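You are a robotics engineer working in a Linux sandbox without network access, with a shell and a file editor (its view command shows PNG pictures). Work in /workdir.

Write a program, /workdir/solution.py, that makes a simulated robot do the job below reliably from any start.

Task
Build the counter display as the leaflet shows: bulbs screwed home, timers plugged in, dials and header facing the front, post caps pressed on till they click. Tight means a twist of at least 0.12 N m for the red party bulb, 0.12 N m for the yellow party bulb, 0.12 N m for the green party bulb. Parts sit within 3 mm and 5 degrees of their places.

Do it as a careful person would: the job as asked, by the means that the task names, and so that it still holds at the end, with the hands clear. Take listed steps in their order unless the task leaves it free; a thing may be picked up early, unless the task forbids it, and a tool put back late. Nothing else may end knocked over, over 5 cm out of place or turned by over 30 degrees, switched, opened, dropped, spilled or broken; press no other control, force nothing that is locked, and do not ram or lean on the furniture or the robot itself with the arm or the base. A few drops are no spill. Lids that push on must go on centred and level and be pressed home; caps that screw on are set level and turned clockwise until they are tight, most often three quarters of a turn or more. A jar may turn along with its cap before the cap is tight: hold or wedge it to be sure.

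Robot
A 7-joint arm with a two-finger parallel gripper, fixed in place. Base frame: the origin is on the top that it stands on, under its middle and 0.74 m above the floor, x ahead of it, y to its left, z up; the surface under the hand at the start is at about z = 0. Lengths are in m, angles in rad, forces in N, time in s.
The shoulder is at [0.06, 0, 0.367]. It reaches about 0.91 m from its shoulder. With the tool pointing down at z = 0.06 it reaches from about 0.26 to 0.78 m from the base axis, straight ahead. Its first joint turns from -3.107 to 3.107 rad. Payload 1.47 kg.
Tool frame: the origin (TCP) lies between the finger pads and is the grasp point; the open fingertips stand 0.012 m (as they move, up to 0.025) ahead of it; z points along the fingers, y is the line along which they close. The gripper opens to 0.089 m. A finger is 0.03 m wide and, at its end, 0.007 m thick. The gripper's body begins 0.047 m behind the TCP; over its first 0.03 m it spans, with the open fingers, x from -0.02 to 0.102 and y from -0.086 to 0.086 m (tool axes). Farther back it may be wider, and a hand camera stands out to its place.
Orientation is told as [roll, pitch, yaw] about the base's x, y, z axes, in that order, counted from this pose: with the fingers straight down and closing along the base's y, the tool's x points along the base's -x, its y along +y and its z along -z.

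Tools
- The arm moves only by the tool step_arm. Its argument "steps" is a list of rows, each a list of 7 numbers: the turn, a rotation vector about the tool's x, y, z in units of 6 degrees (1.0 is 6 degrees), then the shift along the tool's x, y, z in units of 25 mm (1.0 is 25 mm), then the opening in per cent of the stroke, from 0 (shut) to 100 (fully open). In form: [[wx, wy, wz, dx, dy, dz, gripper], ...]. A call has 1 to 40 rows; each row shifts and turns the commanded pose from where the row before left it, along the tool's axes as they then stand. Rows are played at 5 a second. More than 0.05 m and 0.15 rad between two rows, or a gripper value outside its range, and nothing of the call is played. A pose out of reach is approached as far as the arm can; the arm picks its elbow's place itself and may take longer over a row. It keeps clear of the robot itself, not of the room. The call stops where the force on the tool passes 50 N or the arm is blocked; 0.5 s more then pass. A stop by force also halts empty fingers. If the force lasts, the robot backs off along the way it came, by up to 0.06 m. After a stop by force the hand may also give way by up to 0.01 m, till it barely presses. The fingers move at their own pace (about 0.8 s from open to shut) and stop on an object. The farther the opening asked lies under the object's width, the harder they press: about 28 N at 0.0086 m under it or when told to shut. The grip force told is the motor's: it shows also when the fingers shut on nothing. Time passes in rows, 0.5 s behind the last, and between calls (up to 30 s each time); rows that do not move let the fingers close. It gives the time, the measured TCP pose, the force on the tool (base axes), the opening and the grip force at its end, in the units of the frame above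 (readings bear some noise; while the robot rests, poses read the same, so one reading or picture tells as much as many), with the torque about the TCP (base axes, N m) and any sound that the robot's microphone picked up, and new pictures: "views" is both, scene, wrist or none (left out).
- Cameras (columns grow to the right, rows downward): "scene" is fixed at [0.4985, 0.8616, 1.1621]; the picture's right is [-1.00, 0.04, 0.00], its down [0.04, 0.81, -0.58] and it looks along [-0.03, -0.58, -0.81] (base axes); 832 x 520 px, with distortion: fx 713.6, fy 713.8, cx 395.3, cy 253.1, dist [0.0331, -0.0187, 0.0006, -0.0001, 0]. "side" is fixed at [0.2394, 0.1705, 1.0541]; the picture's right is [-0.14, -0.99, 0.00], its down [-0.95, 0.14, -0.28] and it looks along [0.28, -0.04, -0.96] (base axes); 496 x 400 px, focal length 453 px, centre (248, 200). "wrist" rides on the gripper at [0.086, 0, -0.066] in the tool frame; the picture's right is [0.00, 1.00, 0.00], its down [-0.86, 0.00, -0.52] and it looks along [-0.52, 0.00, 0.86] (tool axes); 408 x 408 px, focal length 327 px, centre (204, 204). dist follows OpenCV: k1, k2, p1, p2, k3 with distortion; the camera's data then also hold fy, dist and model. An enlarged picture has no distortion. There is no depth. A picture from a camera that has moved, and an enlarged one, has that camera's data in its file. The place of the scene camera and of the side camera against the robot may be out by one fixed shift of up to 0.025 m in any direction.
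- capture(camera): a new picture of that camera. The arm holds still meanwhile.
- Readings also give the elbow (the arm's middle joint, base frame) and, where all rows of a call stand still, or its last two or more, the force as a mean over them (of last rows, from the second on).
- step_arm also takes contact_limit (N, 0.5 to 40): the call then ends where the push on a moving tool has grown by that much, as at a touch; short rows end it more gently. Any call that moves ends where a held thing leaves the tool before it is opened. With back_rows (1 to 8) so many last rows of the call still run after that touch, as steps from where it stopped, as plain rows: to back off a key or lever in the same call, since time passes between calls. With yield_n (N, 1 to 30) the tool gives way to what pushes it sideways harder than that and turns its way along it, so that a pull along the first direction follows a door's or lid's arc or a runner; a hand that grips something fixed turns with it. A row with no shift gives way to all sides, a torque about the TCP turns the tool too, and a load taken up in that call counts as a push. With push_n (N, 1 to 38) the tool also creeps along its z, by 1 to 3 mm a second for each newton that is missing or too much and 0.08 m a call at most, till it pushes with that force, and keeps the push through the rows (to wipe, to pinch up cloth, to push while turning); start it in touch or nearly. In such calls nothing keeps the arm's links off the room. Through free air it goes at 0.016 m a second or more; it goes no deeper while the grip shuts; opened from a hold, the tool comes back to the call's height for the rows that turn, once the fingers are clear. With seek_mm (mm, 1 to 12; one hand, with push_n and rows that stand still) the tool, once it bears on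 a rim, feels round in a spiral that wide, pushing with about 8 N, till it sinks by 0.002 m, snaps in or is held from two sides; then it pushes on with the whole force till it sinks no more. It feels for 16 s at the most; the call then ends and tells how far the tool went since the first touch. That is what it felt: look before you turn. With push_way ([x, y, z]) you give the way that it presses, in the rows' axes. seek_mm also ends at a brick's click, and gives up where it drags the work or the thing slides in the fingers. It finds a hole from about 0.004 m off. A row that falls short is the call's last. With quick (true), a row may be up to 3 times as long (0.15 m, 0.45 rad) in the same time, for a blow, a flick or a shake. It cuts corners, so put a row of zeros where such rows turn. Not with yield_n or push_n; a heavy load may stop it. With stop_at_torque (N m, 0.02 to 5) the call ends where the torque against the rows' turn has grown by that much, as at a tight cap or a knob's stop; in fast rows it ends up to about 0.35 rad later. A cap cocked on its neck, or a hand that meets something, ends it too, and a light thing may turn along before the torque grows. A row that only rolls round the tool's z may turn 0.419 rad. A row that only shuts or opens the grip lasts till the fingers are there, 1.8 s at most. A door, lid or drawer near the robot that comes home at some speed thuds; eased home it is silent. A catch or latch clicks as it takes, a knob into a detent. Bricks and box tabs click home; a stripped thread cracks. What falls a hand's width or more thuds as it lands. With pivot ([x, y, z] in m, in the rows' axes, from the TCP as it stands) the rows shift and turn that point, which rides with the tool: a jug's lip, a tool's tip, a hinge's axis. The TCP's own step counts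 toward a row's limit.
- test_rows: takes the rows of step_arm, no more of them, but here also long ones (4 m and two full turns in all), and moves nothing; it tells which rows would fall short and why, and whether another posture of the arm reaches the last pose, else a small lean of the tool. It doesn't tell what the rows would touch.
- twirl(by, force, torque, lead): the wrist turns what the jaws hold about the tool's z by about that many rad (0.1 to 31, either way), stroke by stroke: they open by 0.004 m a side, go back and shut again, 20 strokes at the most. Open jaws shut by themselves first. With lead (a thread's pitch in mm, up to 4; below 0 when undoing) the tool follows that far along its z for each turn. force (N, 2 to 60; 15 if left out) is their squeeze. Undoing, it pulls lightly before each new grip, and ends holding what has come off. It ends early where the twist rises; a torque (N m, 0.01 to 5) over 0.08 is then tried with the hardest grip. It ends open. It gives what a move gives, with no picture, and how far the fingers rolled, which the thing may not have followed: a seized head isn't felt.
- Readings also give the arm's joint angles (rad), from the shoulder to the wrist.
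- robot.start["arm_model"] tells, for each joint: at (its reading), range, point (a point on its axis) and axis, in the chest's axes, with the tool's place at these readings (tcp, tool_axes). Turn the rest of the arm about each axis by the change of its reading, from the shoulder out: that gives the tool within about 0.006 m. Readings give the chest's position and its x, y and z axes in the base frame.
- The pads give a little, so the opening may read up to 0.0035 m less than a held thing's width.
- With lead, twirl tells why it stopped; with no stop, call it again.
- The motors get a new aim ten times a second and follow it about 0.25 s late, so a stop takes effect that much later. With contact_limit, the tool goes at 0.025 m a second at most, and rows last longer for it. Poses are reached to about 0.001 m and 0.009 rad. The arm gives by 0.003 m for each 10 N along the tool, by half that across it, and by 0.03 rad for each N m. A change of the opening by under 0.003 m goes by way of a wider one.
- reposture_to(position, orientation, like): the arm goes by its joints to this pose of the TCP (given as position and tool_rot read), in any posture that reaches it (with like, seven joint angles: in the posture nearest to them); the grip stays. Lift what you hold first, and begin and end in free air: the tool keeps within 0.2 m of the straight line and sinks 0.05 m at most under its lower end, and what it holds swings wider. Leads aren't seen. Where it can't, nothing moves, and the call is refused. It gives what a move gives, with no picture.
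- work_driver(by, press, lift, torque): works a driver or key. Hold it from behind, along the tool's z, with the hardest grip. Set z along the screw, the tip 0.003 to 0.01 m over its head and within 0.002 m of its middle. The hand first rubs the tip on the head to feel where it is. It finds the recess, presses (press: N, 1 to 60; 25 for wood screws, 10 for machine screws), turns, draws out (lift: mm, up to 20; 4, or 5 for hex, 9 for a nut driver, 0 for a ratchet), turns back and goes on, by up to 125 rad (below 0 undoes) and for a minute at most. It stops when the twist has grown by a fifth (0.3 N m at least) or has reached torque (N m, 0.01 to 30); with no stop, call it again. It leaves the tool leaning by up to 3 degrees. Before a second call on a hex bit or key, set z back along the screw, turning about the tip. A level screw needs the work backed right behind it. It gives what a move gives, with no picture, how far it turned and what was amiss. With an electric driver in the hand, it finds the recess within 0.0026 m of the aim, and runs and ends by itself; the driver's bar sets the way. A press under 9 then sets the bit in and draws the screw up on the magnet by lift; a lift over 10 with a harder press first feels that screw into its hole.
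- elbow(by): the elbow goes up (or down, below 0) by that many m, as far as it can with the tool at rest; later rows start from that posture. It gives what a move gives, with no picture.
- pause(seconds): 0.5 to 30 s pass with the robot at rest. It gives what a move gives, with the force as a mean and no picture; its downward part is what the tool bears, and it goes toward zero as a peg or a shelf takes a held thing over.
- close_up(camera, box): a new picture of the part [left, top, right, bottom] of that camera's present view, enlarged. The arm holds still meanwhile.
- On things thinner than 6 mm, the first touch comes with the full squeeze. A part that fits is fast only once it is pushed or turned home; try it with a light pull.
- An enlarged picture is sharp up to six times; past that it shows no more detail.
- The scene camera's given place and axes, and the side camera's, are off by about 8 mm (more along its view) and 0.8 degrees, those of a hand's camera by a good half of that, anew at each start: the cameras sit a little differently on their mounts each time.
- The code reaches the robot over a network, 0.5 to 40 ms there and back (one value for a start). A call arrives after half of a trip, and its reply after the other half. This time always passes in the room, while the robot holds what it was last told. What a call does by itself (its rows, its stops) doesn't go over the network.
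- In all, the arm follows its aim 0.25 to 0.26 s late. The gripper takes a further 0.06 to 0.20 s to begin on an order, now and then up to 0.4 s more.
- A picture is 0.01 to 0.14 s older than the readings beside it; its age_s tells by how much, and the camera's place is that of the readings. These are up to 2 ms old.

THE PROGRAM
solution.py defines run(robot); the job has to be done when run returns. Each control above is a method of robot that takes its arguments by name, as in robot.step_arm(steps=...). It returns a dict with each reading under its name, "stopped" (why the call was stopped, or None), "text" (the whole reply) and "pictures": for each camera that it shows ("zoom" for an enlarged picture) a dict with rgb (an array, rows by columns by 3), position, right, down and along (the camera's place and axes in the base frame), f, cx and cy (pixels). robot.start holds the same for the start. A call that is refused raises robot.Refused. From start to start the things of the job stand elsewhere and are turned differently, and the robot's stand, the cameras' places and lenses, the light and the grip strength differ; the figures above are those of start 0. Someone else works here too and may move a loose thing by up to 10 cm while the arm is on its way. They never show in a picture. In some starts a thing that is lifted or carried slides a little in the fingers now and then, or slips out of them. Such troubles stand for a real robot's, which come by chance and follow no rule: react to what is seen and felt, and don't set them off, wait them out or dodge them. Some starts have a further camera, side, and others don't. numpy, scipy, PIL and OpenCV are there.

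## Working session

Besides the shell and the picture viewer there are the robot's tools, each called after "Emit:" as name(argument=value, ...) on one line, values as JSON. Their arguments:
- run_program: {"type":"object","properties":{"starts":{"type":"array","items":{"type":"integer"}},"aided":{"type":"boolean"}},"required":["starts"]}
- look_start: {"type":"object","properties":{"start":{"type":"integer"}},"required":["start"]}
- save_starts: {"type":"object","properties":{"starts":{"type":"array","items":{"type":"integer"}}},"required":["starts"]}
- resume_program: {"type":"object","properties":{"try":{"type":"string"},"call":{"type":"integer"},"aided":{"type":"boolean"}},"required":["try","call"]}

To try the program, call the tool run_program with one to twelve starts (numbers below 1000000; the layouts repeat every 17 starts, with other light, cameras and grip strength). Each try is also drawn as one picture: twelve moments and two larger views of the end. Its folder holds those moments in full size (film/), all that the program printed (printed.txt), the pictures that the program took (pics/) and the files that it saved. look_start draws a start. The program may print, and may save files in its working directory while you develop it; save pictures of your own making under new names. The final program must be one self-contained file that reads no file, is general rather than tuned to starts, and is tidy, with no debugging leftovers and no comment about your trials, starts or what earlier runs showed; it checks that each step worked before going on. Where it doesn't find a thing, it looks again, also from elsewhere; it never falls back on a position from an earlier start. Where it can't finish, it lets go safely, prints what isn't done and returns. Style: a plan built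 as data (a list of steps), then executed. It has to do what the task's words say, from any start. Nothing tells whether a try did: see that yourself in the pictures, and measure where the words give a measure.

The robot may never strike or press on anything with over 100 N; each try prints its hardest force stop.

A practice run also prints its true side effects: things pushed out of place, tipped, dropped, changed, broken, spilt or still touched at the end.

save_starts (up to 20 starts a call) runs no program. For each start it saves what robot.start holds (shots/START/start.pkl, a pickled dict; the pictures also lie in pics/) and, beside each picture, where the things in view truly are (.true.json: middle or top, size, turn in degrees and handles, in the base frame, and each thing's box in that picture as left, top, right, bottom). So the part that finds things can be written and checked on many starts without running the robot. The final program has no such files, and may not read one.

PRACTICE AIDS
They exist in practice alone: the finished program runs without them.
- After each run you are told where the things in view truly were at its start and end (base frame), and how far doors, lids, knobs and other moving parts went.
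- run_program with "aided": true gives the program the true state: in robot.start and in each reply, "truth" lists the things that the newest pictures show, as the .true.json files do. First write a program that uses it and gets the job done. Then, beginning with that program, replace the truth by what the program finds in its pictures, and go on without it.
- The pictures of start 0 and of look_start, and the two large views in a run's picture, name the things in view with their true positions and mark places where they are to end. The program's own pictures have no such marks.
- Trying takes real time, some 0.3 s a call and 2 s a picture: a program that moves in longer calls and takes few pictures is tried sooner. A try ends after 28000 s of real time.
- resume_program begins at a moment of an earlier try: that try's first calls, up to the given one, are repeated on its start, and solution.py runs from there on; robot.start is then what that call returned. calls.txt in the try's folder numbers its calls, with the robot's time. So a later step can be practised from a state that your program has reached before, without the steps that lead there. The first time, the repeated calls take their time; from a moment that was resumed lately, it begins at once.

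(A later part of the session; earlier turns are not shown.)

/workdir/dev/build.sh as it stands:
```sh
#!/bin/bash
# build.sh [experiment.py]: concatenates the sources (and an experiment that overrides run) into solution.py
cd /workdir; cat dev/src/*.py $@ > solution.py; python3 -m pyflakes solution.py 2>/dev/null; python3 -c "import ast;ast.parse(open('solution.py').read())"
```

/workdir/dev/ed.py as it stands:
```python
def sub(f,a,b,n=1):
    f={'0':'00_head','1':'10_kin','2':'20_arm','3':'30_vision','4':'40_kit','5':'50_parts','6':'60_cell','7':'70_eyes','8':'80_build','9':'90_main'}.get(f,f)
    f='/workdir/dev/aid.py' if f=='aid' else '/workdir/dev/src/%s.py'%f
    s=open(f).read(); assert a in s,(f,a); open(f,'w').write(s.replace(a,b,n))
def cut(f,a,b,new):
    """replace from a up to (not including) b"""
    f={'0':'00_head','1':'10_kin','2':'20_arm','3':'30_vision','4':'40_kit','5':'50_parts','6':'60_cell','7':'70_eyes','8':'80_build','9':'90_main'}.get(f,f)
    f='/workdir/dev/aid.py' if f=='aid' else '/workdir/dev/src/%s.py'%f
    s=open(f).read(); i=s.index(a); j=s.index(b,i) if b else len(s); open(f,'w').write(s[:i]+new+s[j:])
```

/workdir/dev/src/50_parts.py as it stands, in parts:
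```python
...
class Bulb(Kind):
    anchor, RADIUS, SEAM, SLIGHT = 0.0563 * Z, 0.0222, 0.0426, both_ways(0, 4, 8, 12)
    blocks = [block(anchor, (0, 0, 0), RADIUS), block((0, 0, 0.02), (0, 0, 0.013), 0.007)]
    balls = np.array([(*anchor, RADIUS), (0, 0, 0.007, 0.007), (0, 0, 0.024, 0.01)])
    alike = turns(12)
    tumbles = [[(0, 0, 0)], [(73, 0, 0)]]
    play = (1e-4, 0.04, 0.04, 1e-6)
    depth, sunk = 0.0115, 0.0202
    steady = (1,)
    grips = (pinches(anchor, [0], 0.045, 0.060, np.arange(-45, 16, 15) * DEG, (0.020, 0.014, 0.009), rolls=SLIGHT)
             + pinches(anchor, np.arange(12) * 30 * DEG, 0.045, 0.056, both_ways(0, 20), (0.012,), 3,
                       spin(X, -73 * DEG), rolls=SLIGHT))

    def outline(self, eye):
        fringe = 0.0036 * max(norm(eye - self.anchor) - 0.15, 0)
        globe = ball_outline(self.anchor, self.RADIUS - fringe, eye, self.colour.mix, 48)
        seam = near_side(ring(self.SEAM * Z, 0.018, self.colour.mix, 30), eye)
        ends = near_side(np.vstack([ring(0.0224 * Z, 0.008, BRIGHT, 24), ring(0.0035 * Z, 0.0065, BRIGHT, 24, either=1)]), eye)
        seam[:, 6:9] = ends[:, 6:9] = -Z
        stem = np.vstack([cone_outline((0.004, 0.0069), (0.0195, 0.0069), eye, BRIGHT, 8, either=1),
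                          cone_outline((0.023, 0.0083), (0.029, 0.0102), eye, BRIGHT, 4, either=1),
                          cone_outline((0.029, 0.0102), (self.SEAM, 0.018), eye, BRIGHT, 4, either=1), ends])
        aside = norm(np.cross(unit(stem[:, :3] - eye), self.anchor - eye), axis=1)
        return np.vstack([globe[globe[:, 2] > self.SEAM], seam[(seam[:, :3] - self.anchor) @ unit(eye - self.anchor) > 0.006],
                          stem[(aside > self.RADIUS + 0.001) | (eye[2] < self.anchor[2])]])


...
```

```bash
cd /workdir/dev; cat > /tmp/e.py <<'EOF'
import sys; sys.path.insert(0,'/workdir/dev')
from ed import *
sub('5','''    play = (1e-4, 0.04, 0.04, 1e-6)
''','''    play, wobble = (1e-4, 0.04, 0.04, 1e-6), (0.003, 0.003, 1e-6)
''')
EOF
python3 /tmp/e.py; bash build.sh; export OMP_NUM_THREADS=1 OPENBLAS_NUM_THREADS=1; python3 t_reg.py confirm bulb,timer,ticket,post,header,cap;  N=6 python3 t_reg.py spot timer,ticket,post,header,cap 023
```

```text
## bulb 29 fails 0 mean [0.13 0.07 0.39] xy50/90 [0.7  1.12] z50/90 [0.4  1.05] tilt50/90 [0.29 0.49] sup5/25/50 [0.77 0.83 0.88]
   020:14:0076_confirm0 True [-0.   1.3  0.7] dtilt 0.6/0 sup 0.88 n 60 views 1 mis 0.47
   023:31:0198_confirm2 True [ 1.  -0.4  0.8] dtilt 0.3/0 sup 0.90 n 61 views 1 mis 0.45
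   023:20:0226_confirm2 True [ 1.1 -0.7  0.1] dtilt 0.3/0 sup 0.94 n 62 views 1 mis 0.27
   023:23:0087_confirm0 True [-0.8 -0.9  0.4] dtilt 0.3/0 sup 0.72 n 47 views 1 mis 0.32
   023:19:0092_confirm0 True [0.5 0.5 1. ] dtilt 0.3/0 sup 0.82 n 56 views 1 mis 0.53
## timer 20 fails 0 mean [ 0.14 -0.31  0.22] xy50/90 [0.63 1.13] z50/90 [0.36 0.7 ] tilt50/90 [0.57 0.91] sup5/25/50 [0.76 0.8  0.84]
   023:20:0254_confirm3 True [ 0.4 -1.4  0.3] dtilt 0.7/0 sup 0.83 n 85 views 1 mis 0.21
   020:3:0276_confirm4 True [ 0.9 -0.9 -0.6] dtilt 0.5/0 sup 0.89 n 85 views 1 mis 0.26
   023:19:0267_confirm3 True [ 1.  -0.1  0.5] dtilt 0.9/0 sup 0.79 n 81 views 1 mis 0.29
   020:14:0216_confirm4 True [0.3 0.3 1. ] dtilt 0.9/0 sup 0.76 n 78 views 1 mis 0.43
   023:31:0218_confirm4 True [ 0.7 -0.9  0.2] dtilt 0.5/0 sup 0.88 n 90 views 1 mis 0.21
## ticket 27 fails 1 mean [ 0.06 -0.2   0.16] xy50/90 [0.69 1.06] z50/90 [0.39 0.77] tilt50/90 [0.95 1.74] sup5/25/50 [0.8  0.91 0.97]
   020:2:0536_confirm6 False [-0.  -0.3 -4.3] dtilt 3.8/0 sup 0.78 n 47 views 1 mis 1.50
   023:17:0760_confirm5 True [0.6 0.2 1.3] dtilt 1.8/0 sup 0.90 n 61 views 1 mis 0.48
   020:14:0326_confirm5 True [0.7 1.  0.8] dtilt 1.4/0 sup 1.00 n 47 views 1 mis 0.31
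   023:31:0385_confirm7 True [0.6 0.2 0.1] dtilt 2.7/0 sup 1.00 n 30 views 2 mis 0.54
   020:2:0510_confirm5 True [ 0.1 -0.4  0.5] dtilt 2.5/0 sup 0.88 n 61 views 1 mis 0.57
## post 23 fails 0 mean [ 0.05 -0.11 -1.09] xy50/90 [0.65 1.71] z50/90 [0.96 2.12] tilt50/90 [0.23 0.92] sup5/25/50 [0.81 0.85 0.86]
   022:6:0062_confirm8 True [-1.2 -1.5 -2.9] dtilt 1.2/0 sup 0.91 n 67 views 1 mis 0.99
   023:19:0549_confirm9 True [ 1.9  0.2 -2.5] dtilt 0.7/0 sup 0.92 n 70 views 1 mis 0.78
   023:24:0341_confirm8 True [ 0.9  0.6 -2.2] dtilt 1.0/0 sup 0.89 n 68 views 1 mis 0.76
   023:23:0547_confirm9 True [-1.7  0.4 -1.7] dtilt 0.8/0 sup 0.87 n 61 views 2 mis 0.58
   023:19:0572_confirm8 True [-0.1 -0.  -1.6] dtilt 0.4/0 sup 0.92 n 92 views 1 mis 0.44
## header 5 fails 0 mean [ 0.17 -1.17  0.34] xy50/90 [1.39 2.24] z50/90 [0.58 0.85] tilt50/90 [0.19 0.45] sup5/25/50 [0.98 0.98 1.  ]
   020:3:0412_confirm10 True [-0.3 -2.3  1. ] dtilt 0.6/0 sup 1.00 n 40 views 1 mis 0.37
   023:20:0493_confirm10 True [ 1.2 -1.7 -0.6] dtilt 0.2/0 sup 1.00 n 55 views 1 mis 0.20
   023:23:0441_confirm10 True [-0.6 -1.2  0.5] dtilt 0.1/0 sup 0.98 n 53 views 1 mis 0.18
   023:19:0599_confirm10 True [ 0.6 -0.4  0.1] dtilt 0.2/0 sup 1.00 n 55 views 1 mis 0.09
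   023:24:0368_confirm10 True [ 0.  -0.2  0.7] dtilt 0.2/0 sup 0.98 n 53 views 1 mis 0.24
## cap 14 fails 0 mean [ 0.16 -0.16  0.01] xy50/90 [0.83 1.22] z50/90 [0.18 0.39] tilt50/90 [1.71 3.47] sup5/25/50 [0.83 0.9  0.94]
   023:23:0469_confirm11 True [-0.4  0.1  0.1] dtilt 4.6/0 sup 0.73 n 73 views 2 mis 0.93
   020:13:0517_confirm11 True [ 0.3 -1.5 -0.9] dtilt 1.8/0 sup 0.98 n 49 views 1 mis 0.37
   020:13:0485_confirm12 True [-0.3 -0.8  0.1] dtilt 3.0/0 sup 0.96 n 48 views 1 mis 0.63
   020:3:0431_confirm11 True [ 0.1  0.2 -0.2] dtilt 3.7/0 sup 0.90 n 90 views 2 mis 0.73
   020:3:0464_confirm12 True [-0.6 -0.7 -0.3] dtilt 2.3/0 sup 0.98 n 49 views 1 mis 0.45
## timer 31 fails 0 mean [ 0.01 -0.27 -0.25] xy50/90 [0.78 1.74] z50/90 [0.45 1.78] tilt50/90 [0.59 0.94] sup5/25/50 [0.77 0.84 0.92]
   023:24:0005_spot3 True [-1.3 -1.5 -2. ] dtilt 2.0/0 sup 0.94 n 94 
   023:17:0005_spot4 True [-1.7  0.4 -2.2] dtilt 1.2/0 sup 0.94 n 94 
   023:23:0005_spot3 True [-1.4 -0.5 -2.6] dtilt 0.7/0 sup 0.92 n 92 
   023:31:0005_spot3 True [ 0.5 -1.8 -1.8] dtilt 0.9/0 sup 0.88 n 89 
   023:31:0005_spot4 True [ 1.5 -1.7 -1.5] dtilt 0.0/0 sup 0.92 n 92 
   023:24:0005_spot4 True [-0.2 -1.2 -1.5] dtilt 0.9/0 sup 0.89 n 89 
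## ticket 146 fails 30 mean [ 0.25 -0.39 -0.68] xy50/90 [1.05 1.79] z50/90 [0.05 3.26] tilt50/90 [ 1.25 10.79] sup5/25/50 [0.   0.81 0.97]
   023:31:0460_spot7 False [ 1.5 -0.3 -0. ] dtilt 0.7/0 sup 0.00 n 0 
   023:31:0524_spot7 False [ 1.4 -0.3 -0. ] dtilt 0.9/0 sup 0.00 n 0 
   023:31:0822_spot7 False [ 1.2 -0.3 -0. ] dtilt 0.8/0 sup 0.00 n 0 
   023:31:0624_spot7 False [ 1.3 -0.  -0. ] dtilt 0.7/0 sup 0.00 n 0 
   023:31:0560_spot7 False [ 1.3 -0.4 -0. ] dtilt 0.7/0 sup 0.00 n 0 
   023:31:0691_spot7 False [ 1.2 -0.5 -0. ] dtilt 0.7/0 sup 0.00 n 0 
## post 90 fails 43 mean [-0.2   1.23 -0.51] xy50/90 [1.34 6.65] z50/90 [0.5  0.55] tilt50/90 [0.31 1.24] sup5/25/50 [0.   0.52 0.73]
   023:23:0651_spot8 False [-5.9 -3.2 -0.5] dtilt 1.3/0 sup 0.34 n 10 
   023:20:0693_spot8 False [-3.2  6.1 -0.5] dtilt 0.2/0 sup 0.17 n 2 
   023:20:0705_spot8 False [-3.3  5.8 -0.5] dtilt 0.5/0 sup 0.17 n 2 
   023:23:0695_spot8 False [ 1.4  5.8 -0.5] dtilt 1.7/0 sup 0.43 n 16 
   023:20:0726_spot8 False [-3.   5.6 -0.5] dtilt 0.5/0 sup 0.00 n 0 
   023:20:0732_spot8 False [-3.   5.6 -0.5] dtilt 0.5/0 sup 0.70 n 40 
## header 18 fails 0 mean [ 0.67  0.92 -0.  ] xy50/90 [1.18 3.03] z50/90 [0.03 0.09] tilt50/90 [0.49 0.76] sup5/25/50 [0.85 0.96 0.99]
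   023:17:0869_spot10 True [1.5 5.3 0.2] dtilt 0.4/0 sup 0.87 n 78 
   023:17:0013_spot10 True [3.1 2.  0.1] dtilt 0.8/0 sup 0.93 n 76 
   023:17:0875_spot10 True [-1.4  2.4  0. ] dtilt 0.1/0 sup 0.98 n 55 
   023:20:0013_spot10 True [1.1 1.4 0. ] dtilt 0.9/0 sup 0.95 n 81 
   023:20:0464_spot10 True [1.2 1.3 0. ] dtilt 0.7/0 sup 1.00 n 90 
   023:19:0574_spot10 True [0.8 1.4 0. ] dtilt 0.5/0 sup 1.00 n 90 
## cap 38 fails 3 mean [ 0.06 -0.17 -0.03] xy50/90 [0.63 1.29] z50/90 [0.01 0.1 ] tilt50/90 [0. 0.] sup5/25/50 [0.64 0.92 0.96]
   023:31:0013_spot12 False [ 0.3 -0.9 -0. ] dtilt 0.0/0 sup 0.52 n 26 
   023:19:0013_spot11 False [0.5 0.4 0. ] dtilt 0.0/0 sup 0.64 n 32 
   023:23:0013_spot11 False [-0.4 -0.3  0. ] dtilt 0.0/0 sup 0.64 n 32 
   023:23:0500_spot12 True [ 2.4 -2.   0. ] dtilt 180.0/0 sup 1.00 n 50 
   023:17:0013_spot11 True [ 2.2  2.3 -0. ] dtilt 0.0/0 sup 0.72 n 36 
   023:17:0013_spot12 True [ 1.6  1.7 -0. ] dtilt 0.0/0 sup 0.70 n 35 
```

```bash
cd /workdir; cat > solution.py <<'EOF'
def run(robot):
    print({k:v for k,v in robot.start.items() if k in('position','tool_rot','force','joint angles','finger_gap')},list(robot.start))
    g=100*.04/.089
    r=robot.step_arm(steps=[[0,0,0,0,0,.2,g]]*12,contact_limit=4,views='both');print(r['text'][:700])
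    r=robot.pause(seconds=1);print(r['text'][:400])
    r=robot.step_arm(steps=[[0,0,0,0,0,.1,g]]*4,contact_limit=4,views='both');print(r['text'][:700])
EOF
```

```text
(no output)
```

Emit:
resume_program(try="023_start24", call=414)

```text
start 24: the program ran to its end; ended at 1006 s after 3 calls; force stops 0; side effects: disp timer1 is still touched; picture: runs/024_start24/film.png
truly, at the start (base frame, m): grooved post middle [0.286, 0.145, 0.098], turned -90.0 degrees; grooved post middle [0.386, 0.145, 0.098], turned -90.0 degrees; header board middle [0.346, 0.215, 0.074], turned 0.0 degrees; red price ticket middle [0.371, 0.065, 0.027], turned -90.0 degrees; yellow price ticket middle [0.441, 0.065, 0.027], turned -90.0 degrees; green price ticket middle [0.301, 0.065, 0.027], turned -90.0 degrees; post cap middle [0.211, 0.13, 0.018], turned -90.0 degrees; post cap middle [0.211, 0.06, 0.018], turned -90.0 degrees; red party bulb middle [0.416, -0.425, 0.048], turned -90.0 degrees; yellow party bulb middle [0.254, -0.442, 0.048], turned -141.0 degrees; green party bulb middle [0.326, -0.425, 0.048], turned -90.0 degrees; dial timer middle [0.271, -0.54, 0.04], turned -90.0 degrees; dial timer middle [0.401, -0.54, 0.04], turned -90.0 degrees; display plinth middle [0.256, -0.18, 0.04], turned -90.0 degrees; display kit board middle [0.326, -0.18, 0.019], turned -90.0 degrees; display leaflet middle [0.596, -0.18, 0.133], turned -90.0 degrees
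truly, at the end (base frame, m): grooved post middle [0.322, -0.3, 0.124], turned 90.0 degrees; grooved post middle [0.322, -0.06, 0.124], turned -90.0 degrees; header board middle [0.322, -0.181, 0.135], turned -90.0 degrees; red price ticket middle [0.19, -0.107, 0.057], turned -89.0 degrees; yellow price ticket middle [0.441, 0.065, 0.027], turned -90.0 degrees; green price ticket middle [0.19, -0.251, 0.053], turned -90.0 degrees; post cap middle [0.322, -0.06, 0.212], turned -180.0 degrees; post cap middle [0.211, 0.06, 0.018], turned -90.0 degrees; yellow party bulb middle [0.261, -0.18, 0.083], turned -135.0 degrees; green party bulb middle [0.261, -0.252, 0.083], turned -88.0 degrees; dial timer middle [0.234, -0.329, 0.066], turned -90.0 degrees; dial timer middle [0.234, -0.032, 0.066], turned -90.0 degrees; display plinth middle [0.256, -0.18, 0.04], turned -90.0 degrees; display kit board middle [0.326, -0.18, 0.019], turned -90.0 degrees; shipping label middle [0.243, 0.365, 0.075], turned -90.0 degrees; label feeder middle [0.269, 0.365, 0.038], turned -90.0 degrees
{'position': [0.2344, 0.0598, 0.1027], 'tool_rot': [0.002, -0.262, 3.1], 'force': [0.0, -0.4, 0.3], 'finger_gap': 0.0399, 'joint angles': [0.267, -0.188, 0.01, 3.03, 0.155, 0.555, 0.176]} ['stopped', 'text', 'time', 'position', 'tool_rot', 'force', 'ft_torque', 'finger_gap', 'grasp_force', 'joint angles', 'elbow', 'chest position', 'chest axes', 'taken', 'pictures', 'arm_model']
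time: 1003.6
position: [0.2203, 0.0601, 0.0486]
tool_rot: [0.004, -0.26, 3.1]
force: [-1.3, 0.5, 0.8]
ft_torque: [-0.11, -0.03, -0.03]
finger_gap: 0.0397
grasp_force: 0.0
joint angles: [0.309, 0.133, 0.068, 3.026, 0.398, 0.239, 0.019]
elbow: [0.1473, 0.0313, 0.6506]
joints allow a turn about the tool's z of: [3.316, -4.189]
chest position: [-0.0001, -0.0, 0.3668]
chest axes: [[1.0, 0.0, 0.0], [0.0, 1.0, 0.0], [0.0, 0.0, 1.0]]
stopped in row 12: the force on the tool changed by as much as was asked; the commanded pose now lies on the row's line, as far along as the tool got
time: 1005.1
position: [0.2205, 0.0601, 0.0488]
tool_rot: [0.002, -0.26, 3.1]
force: [-0.3, 0.0, 0.2]
mean force: [-0.57, 0.28, 0.5]
ft_torque: [-0.03, -0.01, -0.01]
finger_gap: 0.0397
grasp_force: 0.2
joint angles: [0.305, 0.133, 0.07, 3.026, 0.401, 0.241, 0.014]
elbow: [0.145, 0.0311, 0.651]
chest position: [-0.0001, -0.0, 0.3668]
chest axes: [[1.0, 0.0, 0.0], [0.0, 1.0, 0.0], [0.0, 0.0, 1.0]]
time: 1006.1
position: [0.2202, 0.0603, 0.0484]
tool_rot: [0.005, -0.26, 3.1]
force: [-0.5, 2.8, 1.2]
ft_torque: [-0.17, -0.03, -0.01]
finger_gap: 0.0397
grasp_force: 0.1
joint angles: [0.312, 0.134, 0.066, 3.026, 0.396, 0.237, 0.023]
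elbow: [0.1479, 0.0307, 0.6478]
joints allow a turn about the tool's z of: [3.316, -4.189]
chest position: [-0.0001, -0.0, 0.3668]
chest axes: [[1.0, 0.0, 0.0], [0.0, 1.0, 0.0], [0.0, 0.0, 1.0]]
stopped in row 2: the force on the tool changed by as much as was asked; the commanded pose now lies on the row's line, as far along as the tool got
```

```bash
cd /workdir; wc dev/src/*.py; cat dev/build.sh; cat dev/src/00_head.py dev/src/10_kin.py dev/src/20_arm.py
```

```text
    94    307   2148 dev/src/00_head.py
   149    979   7098 dev/src/10_kin.py
   106    437   4393 dev/src/20_arm.py
   280   1861  13767 dev/src/30_vision.py
   108    808   6145 dev/src/40_kit.py
   338   2435  17317 dev/src/50_parts.py
   178   1080   9010 dev/src/60_cell.py
   384   2442  20856 dev/src/70_eyes.py
   405   2140  20387 dev/src/80_build.py
    48    291   2528 dev/src/90_main.py
  2090  12780 103649 total
#!/bin/bash
# build.sh [experiment.py]: concatenates the sources (and an experiment that overrides run) into solution.py
cd /workdir; cat dev/src/*.py $@ > solution.py; python3 -m pyflakes solution.py 2>/dev/null; python3 -c "import ast;ast.parse(open('solution.py').read())"
"""Builds the counter display: bulbs, timers, tickets, posts, header and caps.

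The kit frame has its origin on the table under the plinth's middle, x to the right as seen from the front,
y to the back and z up.  Poses are 4 x 4 matrices; lengths are in m, angles in rad, forces in N.
"""
import contextlib
import itertools
from dataclasses import dataclass

import cv2
import numpy as np
from numpy.linalg import inv, norm
from scipy.ndimage import gaussian_filter1d
from scipy.spatial.transform import Rotation

DEG = np.pi / 180
X, Y, Z = np.eye(3)


class Trouble(Exception):
    """A step did not work out; it may be tried again."""


class Lost(Trouble):
    """The part has left the fingers."""


# ---------------------------------------------------------------- poses

def pose(shift=(0, 0, 0), turn=(0, 0, 0)):
    T = np.eye(4)
    T[:3, :3] = Rotation.from_rotvec(turn).as_matrix()
    T[:3, 3] = shift
    return T


def spin(axis, angle):
    return pose(turn=np.multiply(axis, angle))


def turn_of(T):
    return Rotation.from_matrix(T[..., :3, :3]).as_rotvec()


def apply(T, points):
    return np.asarray(points) @ T[:3, :3].T + T[:3, 3]


def unit(v):
    return v / np.maximum(norm(v, axis=-1, keepdims=True), 1e-12)


def raised(T, height):
    return pose(height * Z) @ T


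def between(A, B, share):
    T = A @ pose(turn=share * turn_of(inv(A) @ B))
    T[:3, 3] = A[:3, 3] + share * (B[:3, 3] - A[:3, 3])
    return T


def apart(A, B):
    """Distance and angle between two poses."""
    return norm(A[:3, 3] - B[:3, 3]), norm(turn_of(inv(A) @ B))


def is_near(A, B, distance, angle):
    return np.less(apart(A, B), (distance, angle)).all()


def tilt_of(T):
    return np.arccos(np.clip(T[..., 2, 2], -1, 1))


def azimuth(v):
    return np.arctan2(v[1], v[0])


def wrap(angle):
    return (angle + np.pi) % (2 * np.pi) - np.pi


DOWN = spin(Y, np.pi)


def hand_pose(at, side, lean=0.0):
    """Fingers down at a point, the camera towards the azimuth `side`.

    A positive lean turns the hand about its closing line so that the camera rises.
    """
    return pose(at, (side + np.pi) * Z) @ DOWN @ spin(Y, lean)


# ---------------------------------------------------------------- the robot's body and what it must keep clear of

STROKE = 0.089
CAMERA_IN_TOOL = pose((0.0863, 0, -0.0668)) @ spin(Y, -31.12 * DEG) @ spin(Z, np.pi / 2)


def tip_reach(gap):
    """How far the fingertips stand ahead of the tool's origin at this opening."""
    return np.sqrt(0.055 ** 2 - (gap / 2 - 0.009) ** 2) - 0.030


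def grid(xs, ys, zs, radius):
    return [(*centre, radius) for centre in itertools.product(xs, ys, zs)]


def finger_balls(gap):
    tip, half = tip_reach(gap), gap / 2
    return np.array(
        grid((-0.012, -0.004, 0.004, 0.012), (-half - 0.004, half + 0.004), tip - np.arange(0.004, 0.04, 0.007), 0.004)
        + grid((-0.007, 0.007), (-half - 0.011, half + 0.011), (tip - 0.046,), 0.009)
        + grid((-0.004, 0.004), (-half - 0.024, half + 0.024), (tip - 0.061,), 0.011)
        + grid((0,), (-0.052 - half / 2, 0.052 + half / 2), (-0.066,), 0.013))


PALM_BALLS = np.array(
    grid((0,), (-0.033, -0.011, 0.011, 0.033), (-0.068,), 0.023)
    + grid((0,), (-0.025, 0, 0.025), (-0.095, -0.122), 0.033)
    + grid((-0.040,), (-0.008, 0.008), (-0.085, -0.105), 0.019)
    + [(0.093, 0, -0.079, 0.022), (0.072, 0, -0.102, 0.010), (0.056, 0, -0.114, 0.010),
       (0, 0, -0.160, 0.045), (0, 0, -0.200, 0.047), (0, 0, -0.247, 0.055)])


def hand_balls(gap):
    """The hand as balls (x, y, z, radius) in the tool frame."""
    return np.vstack([finger_balls(gap), PALM_BALLS])


def finger_blocks(gap):
    """The fingers as they hide things from the hand camera."""
    tip = tip_reach(gap)
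    return [block((0, side * (gap / 2 + out), tip - back), half) for side in (-1, 1) for out, back, half in (
        (0.004, 0.020, (0.0165, 0.0045, 0.021)), (0.012, 0.040, (0.012, 0.009, 0.017)),
        (0.030, 0.070, (0.018, 0.026, 0.020)))]


def block(centre, half, rounding=0.0):
    """A box with rounded edges; `half` does not include the rounding."""
    return pose(centre), np.array(half, float), rounding


def moved(T, blocks):
    return [(T @ B, half, rounding) for B, half, rounding in blocks]


def clearance(centres, radii, blocks):
    """The least gap between balls (..., n, 3) and blocks."""
    least = np.full(centres.shape[:-2], 1.0)
    for B, half, rounding in blocks:
        out = np.abs((centres - B[:3, 3]) @ B[:3, :3]) - half
        gaps = norm(np.maximum(out, 0), axis=-1) + np.minimum(out.max(-1), 0) - rounding - radii
        least = np.minimum(least, gaps.min(-1))
    return least


def carried(poses, balls):
    return np.einsum('nij,kj->nki', poses[:, :3, :3], balls[:, :3]) + poses[:, None, :3, 3]


STAND = [block((0, 0.047, 0.085), (0.14, 0.173, 0.015)), block((-0.11, 0.175, 0.7), (0, 0, 0.6), 0.04),
         block((0.06, 0, 0.23), (0, 0, 0.13), 0.06)]


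class Chain:
    """Kinematics of the arm, for many postures at a time."""

    def __init__(self, start):
        model, chest = start['arm_model'], np.array(start['chest position'])
        self.at = np.array(model['at'])
        self.low, self.high = np.array(model['range']).T
        self.points = np.array(model['point']) + chest
        self.axes = unit(np.array(model['axis']))
        self.tool = np.eye(4)
        self.tool[:3, :3] = Rotation.from_matrix(np.array(model['tool_axes']).T).as_matrix()
        self.tool[:3, 3] = np.array(model['tcp']) + chest
        self.shoulder = self.points[1]

    def forward(self, q):
        """Tool poses, and a point on each joint's axis with its direction."""
        T = np.tile(np.eye(4), (len(q), 1, 1))
        points, axes = np.zeros((2, len(q), 7, 3))
        for i, (point, axis) in enumerate(zip(self.points, self.axes)):
            points[:, i] = T[:, :3, :3] @ point + T[:, :3, 3]
            axes[:, i] = T[:, :3, :3] @ axis
            K, angle = np.cross(np.eye(3), axis), (q[:, i] - self.at[i])[:, None, None]
            T[:, :3, :3] = T[:, :3, :3] @ (np.eye(3) + np.sin(angle) * K + (1 - np.cos(angle)) * (K @ K))
            T[:, :3, 3] = points[:, i] - T[:, :3, :3] @ point
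        return T @ self.tool, points, axes

    def solve(self, goals, q=None):
        """Postures for the goal poses with the elbow up, or else near the given ones; and which were reached.

        The elbow may be folded a little past its end: in a straight move the arm makes up for that by swinging it out.
        """
        fresh = q is None
        if fresh:
            q = np.tile((0, 0, 0, 2.0, 0, 1.1, 0), (len(goals), 1))
            wrists = goals[:, :3, 3] - 0.27 * goals[:, :3, 2] - self.shoulder
            q[:, 0] = np.arctan2(wrists[:, 1], wrists[:, 0])
            across = self.forward(q)[0][:, :3, :3].transpose(0, 2, 1) @ goals[:, :3, 0, None]
            q[:, 6] = np.arctan2(across[:, 1, 0], across[:, 0, 0])
        q = np.array(q, float)
        for step in range(30):
            easing = fresh and step < 15
            T, points, axes = self.forward(q)
            turn = Rotation.from_matrix(goals[:, :3, :3] @ T[:, :3, :3].transpose(0, 2, 1)).as_rotvec()
            error = np.hstack([goals[:, :3, 3] - T[:, :3, 3], 0.3 * turn])
            reached = norm(error, axis=1) < 1e-4
            if reached.all() and not easing:
                break
            J = np.concatenate([np.cross(axes, T[:, None, :3, 3] - points), 0.3 * axes], axis=2).transpose(0, 2, 1)
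            wish = -easing * q * (0, 0, 0.3, 0, 0.1, 0, 0)
            rest = np.linalg.solve(J @ J.transpose(0, 2, 1) + 1e-4 * np.eye(6), error[..., None] - J @ wish[..., None])
            change = wish + (J.transpose(0, 2, 1) @ rest)[..., 0]
            q += change / np.maximum(np.abs(change).max(1, keepdims=True) / 0.4, 1)
            q[:, :6] = np.clip(q[:, :6], self.low[:6], self.high[:6] + (0, 0, 0, 0.06, 0, 0))
            if fresh:
                q[:, 4] = np.clip(q[:, 4], -1.5, 1.5)
            if easing:
                q[:, 6] = wrap(q[:, 6])
        return q, reached & (np.abs(q[:, 6]) < self.high[6])

    def body(self, q, balls):
        """Centres and radii of the balls that stand for the forearm and for what the tool carries."""
        T, points, axes = self.forward(q)
        forearm = points[:, 5, None] - axes[:, 4, None] * np.arange(0, 0.31, 0.06)[:, None]
        centres = np.concatenate([forearm, points[:, 3, None], carried(T, balls)], axis=1)
        return centres, np.r_[np.full(7, 0.06), balls[:, 3]]

    def awkwardness(self, q):
        """Grows near the joints' ends, with the elbow or forearm turned out and with the arm or the wrist straight."""
        wrist = self.forward(q)[1][:, 5]
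        span = norm(self.points[3] - self.shoulder) + norm(self.points[5] - self.points[3])
        stretch = np.maximum(norm(wrist - self.shoulder, axis=1) - span + 0.03, 0) / 0.03
        folded = np.maximum(q[:, 3] - self.high[3] + 0.2, 0) / 0.2
        rolled = np.maximum(np.abs(q[:, 6]) - 0.8 * self.high[6], 0) / (0.2 * self.high[6])
        straight = np.maximum(0.25 - np.abs(q[:, 5]), 0) / 0.25
        return 2 * stretch ** 2 + folded ** 2 + 2 * rolled ** 2 + straight ** 2 + 0.2 * q[:, 2] ** 2 + 0.1 * q[:, 4] ** 2


# ---------------------------------------------------------------- moving the arm

NO_LOAD = np.zeros((0, 4))


class Arm:
    """Drives the robot and keeps its latest readings."""

    def __init__(self, robot):
        self.robot = robot
        self.chain = Chain(robot.start)
        self.opening = STROKE
        self.load = NO_LOAD
        self.width = 0.0
        self.clicked = False
        self.note(robot.start)

    def note(self, reply):
        self.tool = pose(reply['position'], Rotation.from_euler('xyz', reply['tool_rot']).as_rotvec()) @ DOWN
        self.q = np.array(reply['joint angles'])
        self.gap = reply['finger_gap']
        self.force = np.array(reply.get('mean force', reply['force']))
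        self.twist = reply['ft_torque'][2]
        self.stopped = reply['stopped']
        self.clicked |= any(sound in str(reply.get('heard')) for sound in ('snap', 'click'))
        if self.width and (self.gap < 0.55 * self.width or 'left the tool' in str(self.stopped)):
            raise Lost('the part has left the fingers')

    def balls(self):
        return np.vstack([hand_balls(max(self.gap, self.opening)), self.load])

    def rows(self, goals, pace=0.04, turn=0.13):
        """Rows that lead from the present pose through the goals, with at most `pace` and `turn` a row."""
        rows, here = [], self.tool
        for goal in goals:
            distance, angle = apart(here, goal)
            count, start = max(1, int(np.ceil(max(distance / pace, angle / turn)))), here
            for i in range(count):
                there = between(start, goal, (i + 1) / count)
                step, here = inv(here) @ there, there
                rows.append([*(turn_of(step) / (6 * DEG)).tolist(), *(step[:3, 3] / 0.025).tolist(), self.per_cent()])
        return rows

    def per_cent(self):
        return float(np.clip(100 * self.opening / STROKE, 0, 100))

    def still(self, count=1):
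        return [[0, 0, 0, 0, 0, 0, self.per_cent()]] * count

    def roll(self, angle, pace):
        """Rows that turn the hand about its own axis."""
        count = int(np.ceil(abs(angle) / pace))
        return [[0, 0, angle / count / (6 * DEG), 0, 0, 0, self.per_cent()]] * count

    def play(self, rows, **options):
        """Plays rows; True if they ran to their end."""
        for first in range(0, len(rows), 40):
            self.note(self.robot.step_arm(steps=rows[first:first + 40], **options))
            if self.stopped:
                return False
        return True

    def move(self, *goals, pace=0.04, turn=0.13, **options):
        return self.play(self.rows(goals, pace, turn), **options)

    def glide(self, *goals, pace=0.03):
        """A move through free air."""
        if not self.move(*goals, pace=pace):
            raise Trouble(f'the arm was stopped on its way: {self.stopped}')

    def can_reach(self, goal):
        text = self.robot.test_rows(steps=self.rows([goal], 4, 4))['text']
        return 'every row is in reach' in text or 'another posture of the arm reaches' in text

    def set_opening(self, opening):
        self.opening, self.width = opening, 0.0
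        self.play(self.still())

    def picture(self, box=None):
        """A picture of the hand camera.  Its place also gives the tool's pose, more exactly than the readings do."""
        if box is None:
            picture = self.robot.capture(camera='wrist')['pictures']['wrist']
        else:
            picture = self.robot.close_up(camera='wrist', box=box)['pictures']['zoom']
        self.tool = camera_pose(picture) @ inv(CAMERA_IN_TOOL)
        return picture

    def reposture(self, q):
        """Goes to a posture by the joints; False if the robot refuses to."""
        goal = self.chain.forward(q[None])[0][0]
        orientation = Rotation.from_matrix((goal @ DOWN)[:3, :3]).as_euler('xyz')
        try:
            self.note(self.robot.reposture_to(position=goal[:3, 3].tolist(), orientation=orientation.tolist(),
                                              like=q.tolist()))
        except self.robot.Refused:
            return False
        if self.stopped:
            raise Trouble(f'the arm was stopped on its way: {self.stopped}')
        return True


def camera_pose(picture):
    axes = np.array([picture['right'], picture['down'], picture['along']]).T
    return pose(picture['position'], Rotation.from_matrix(axes).as_rotvec())
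```

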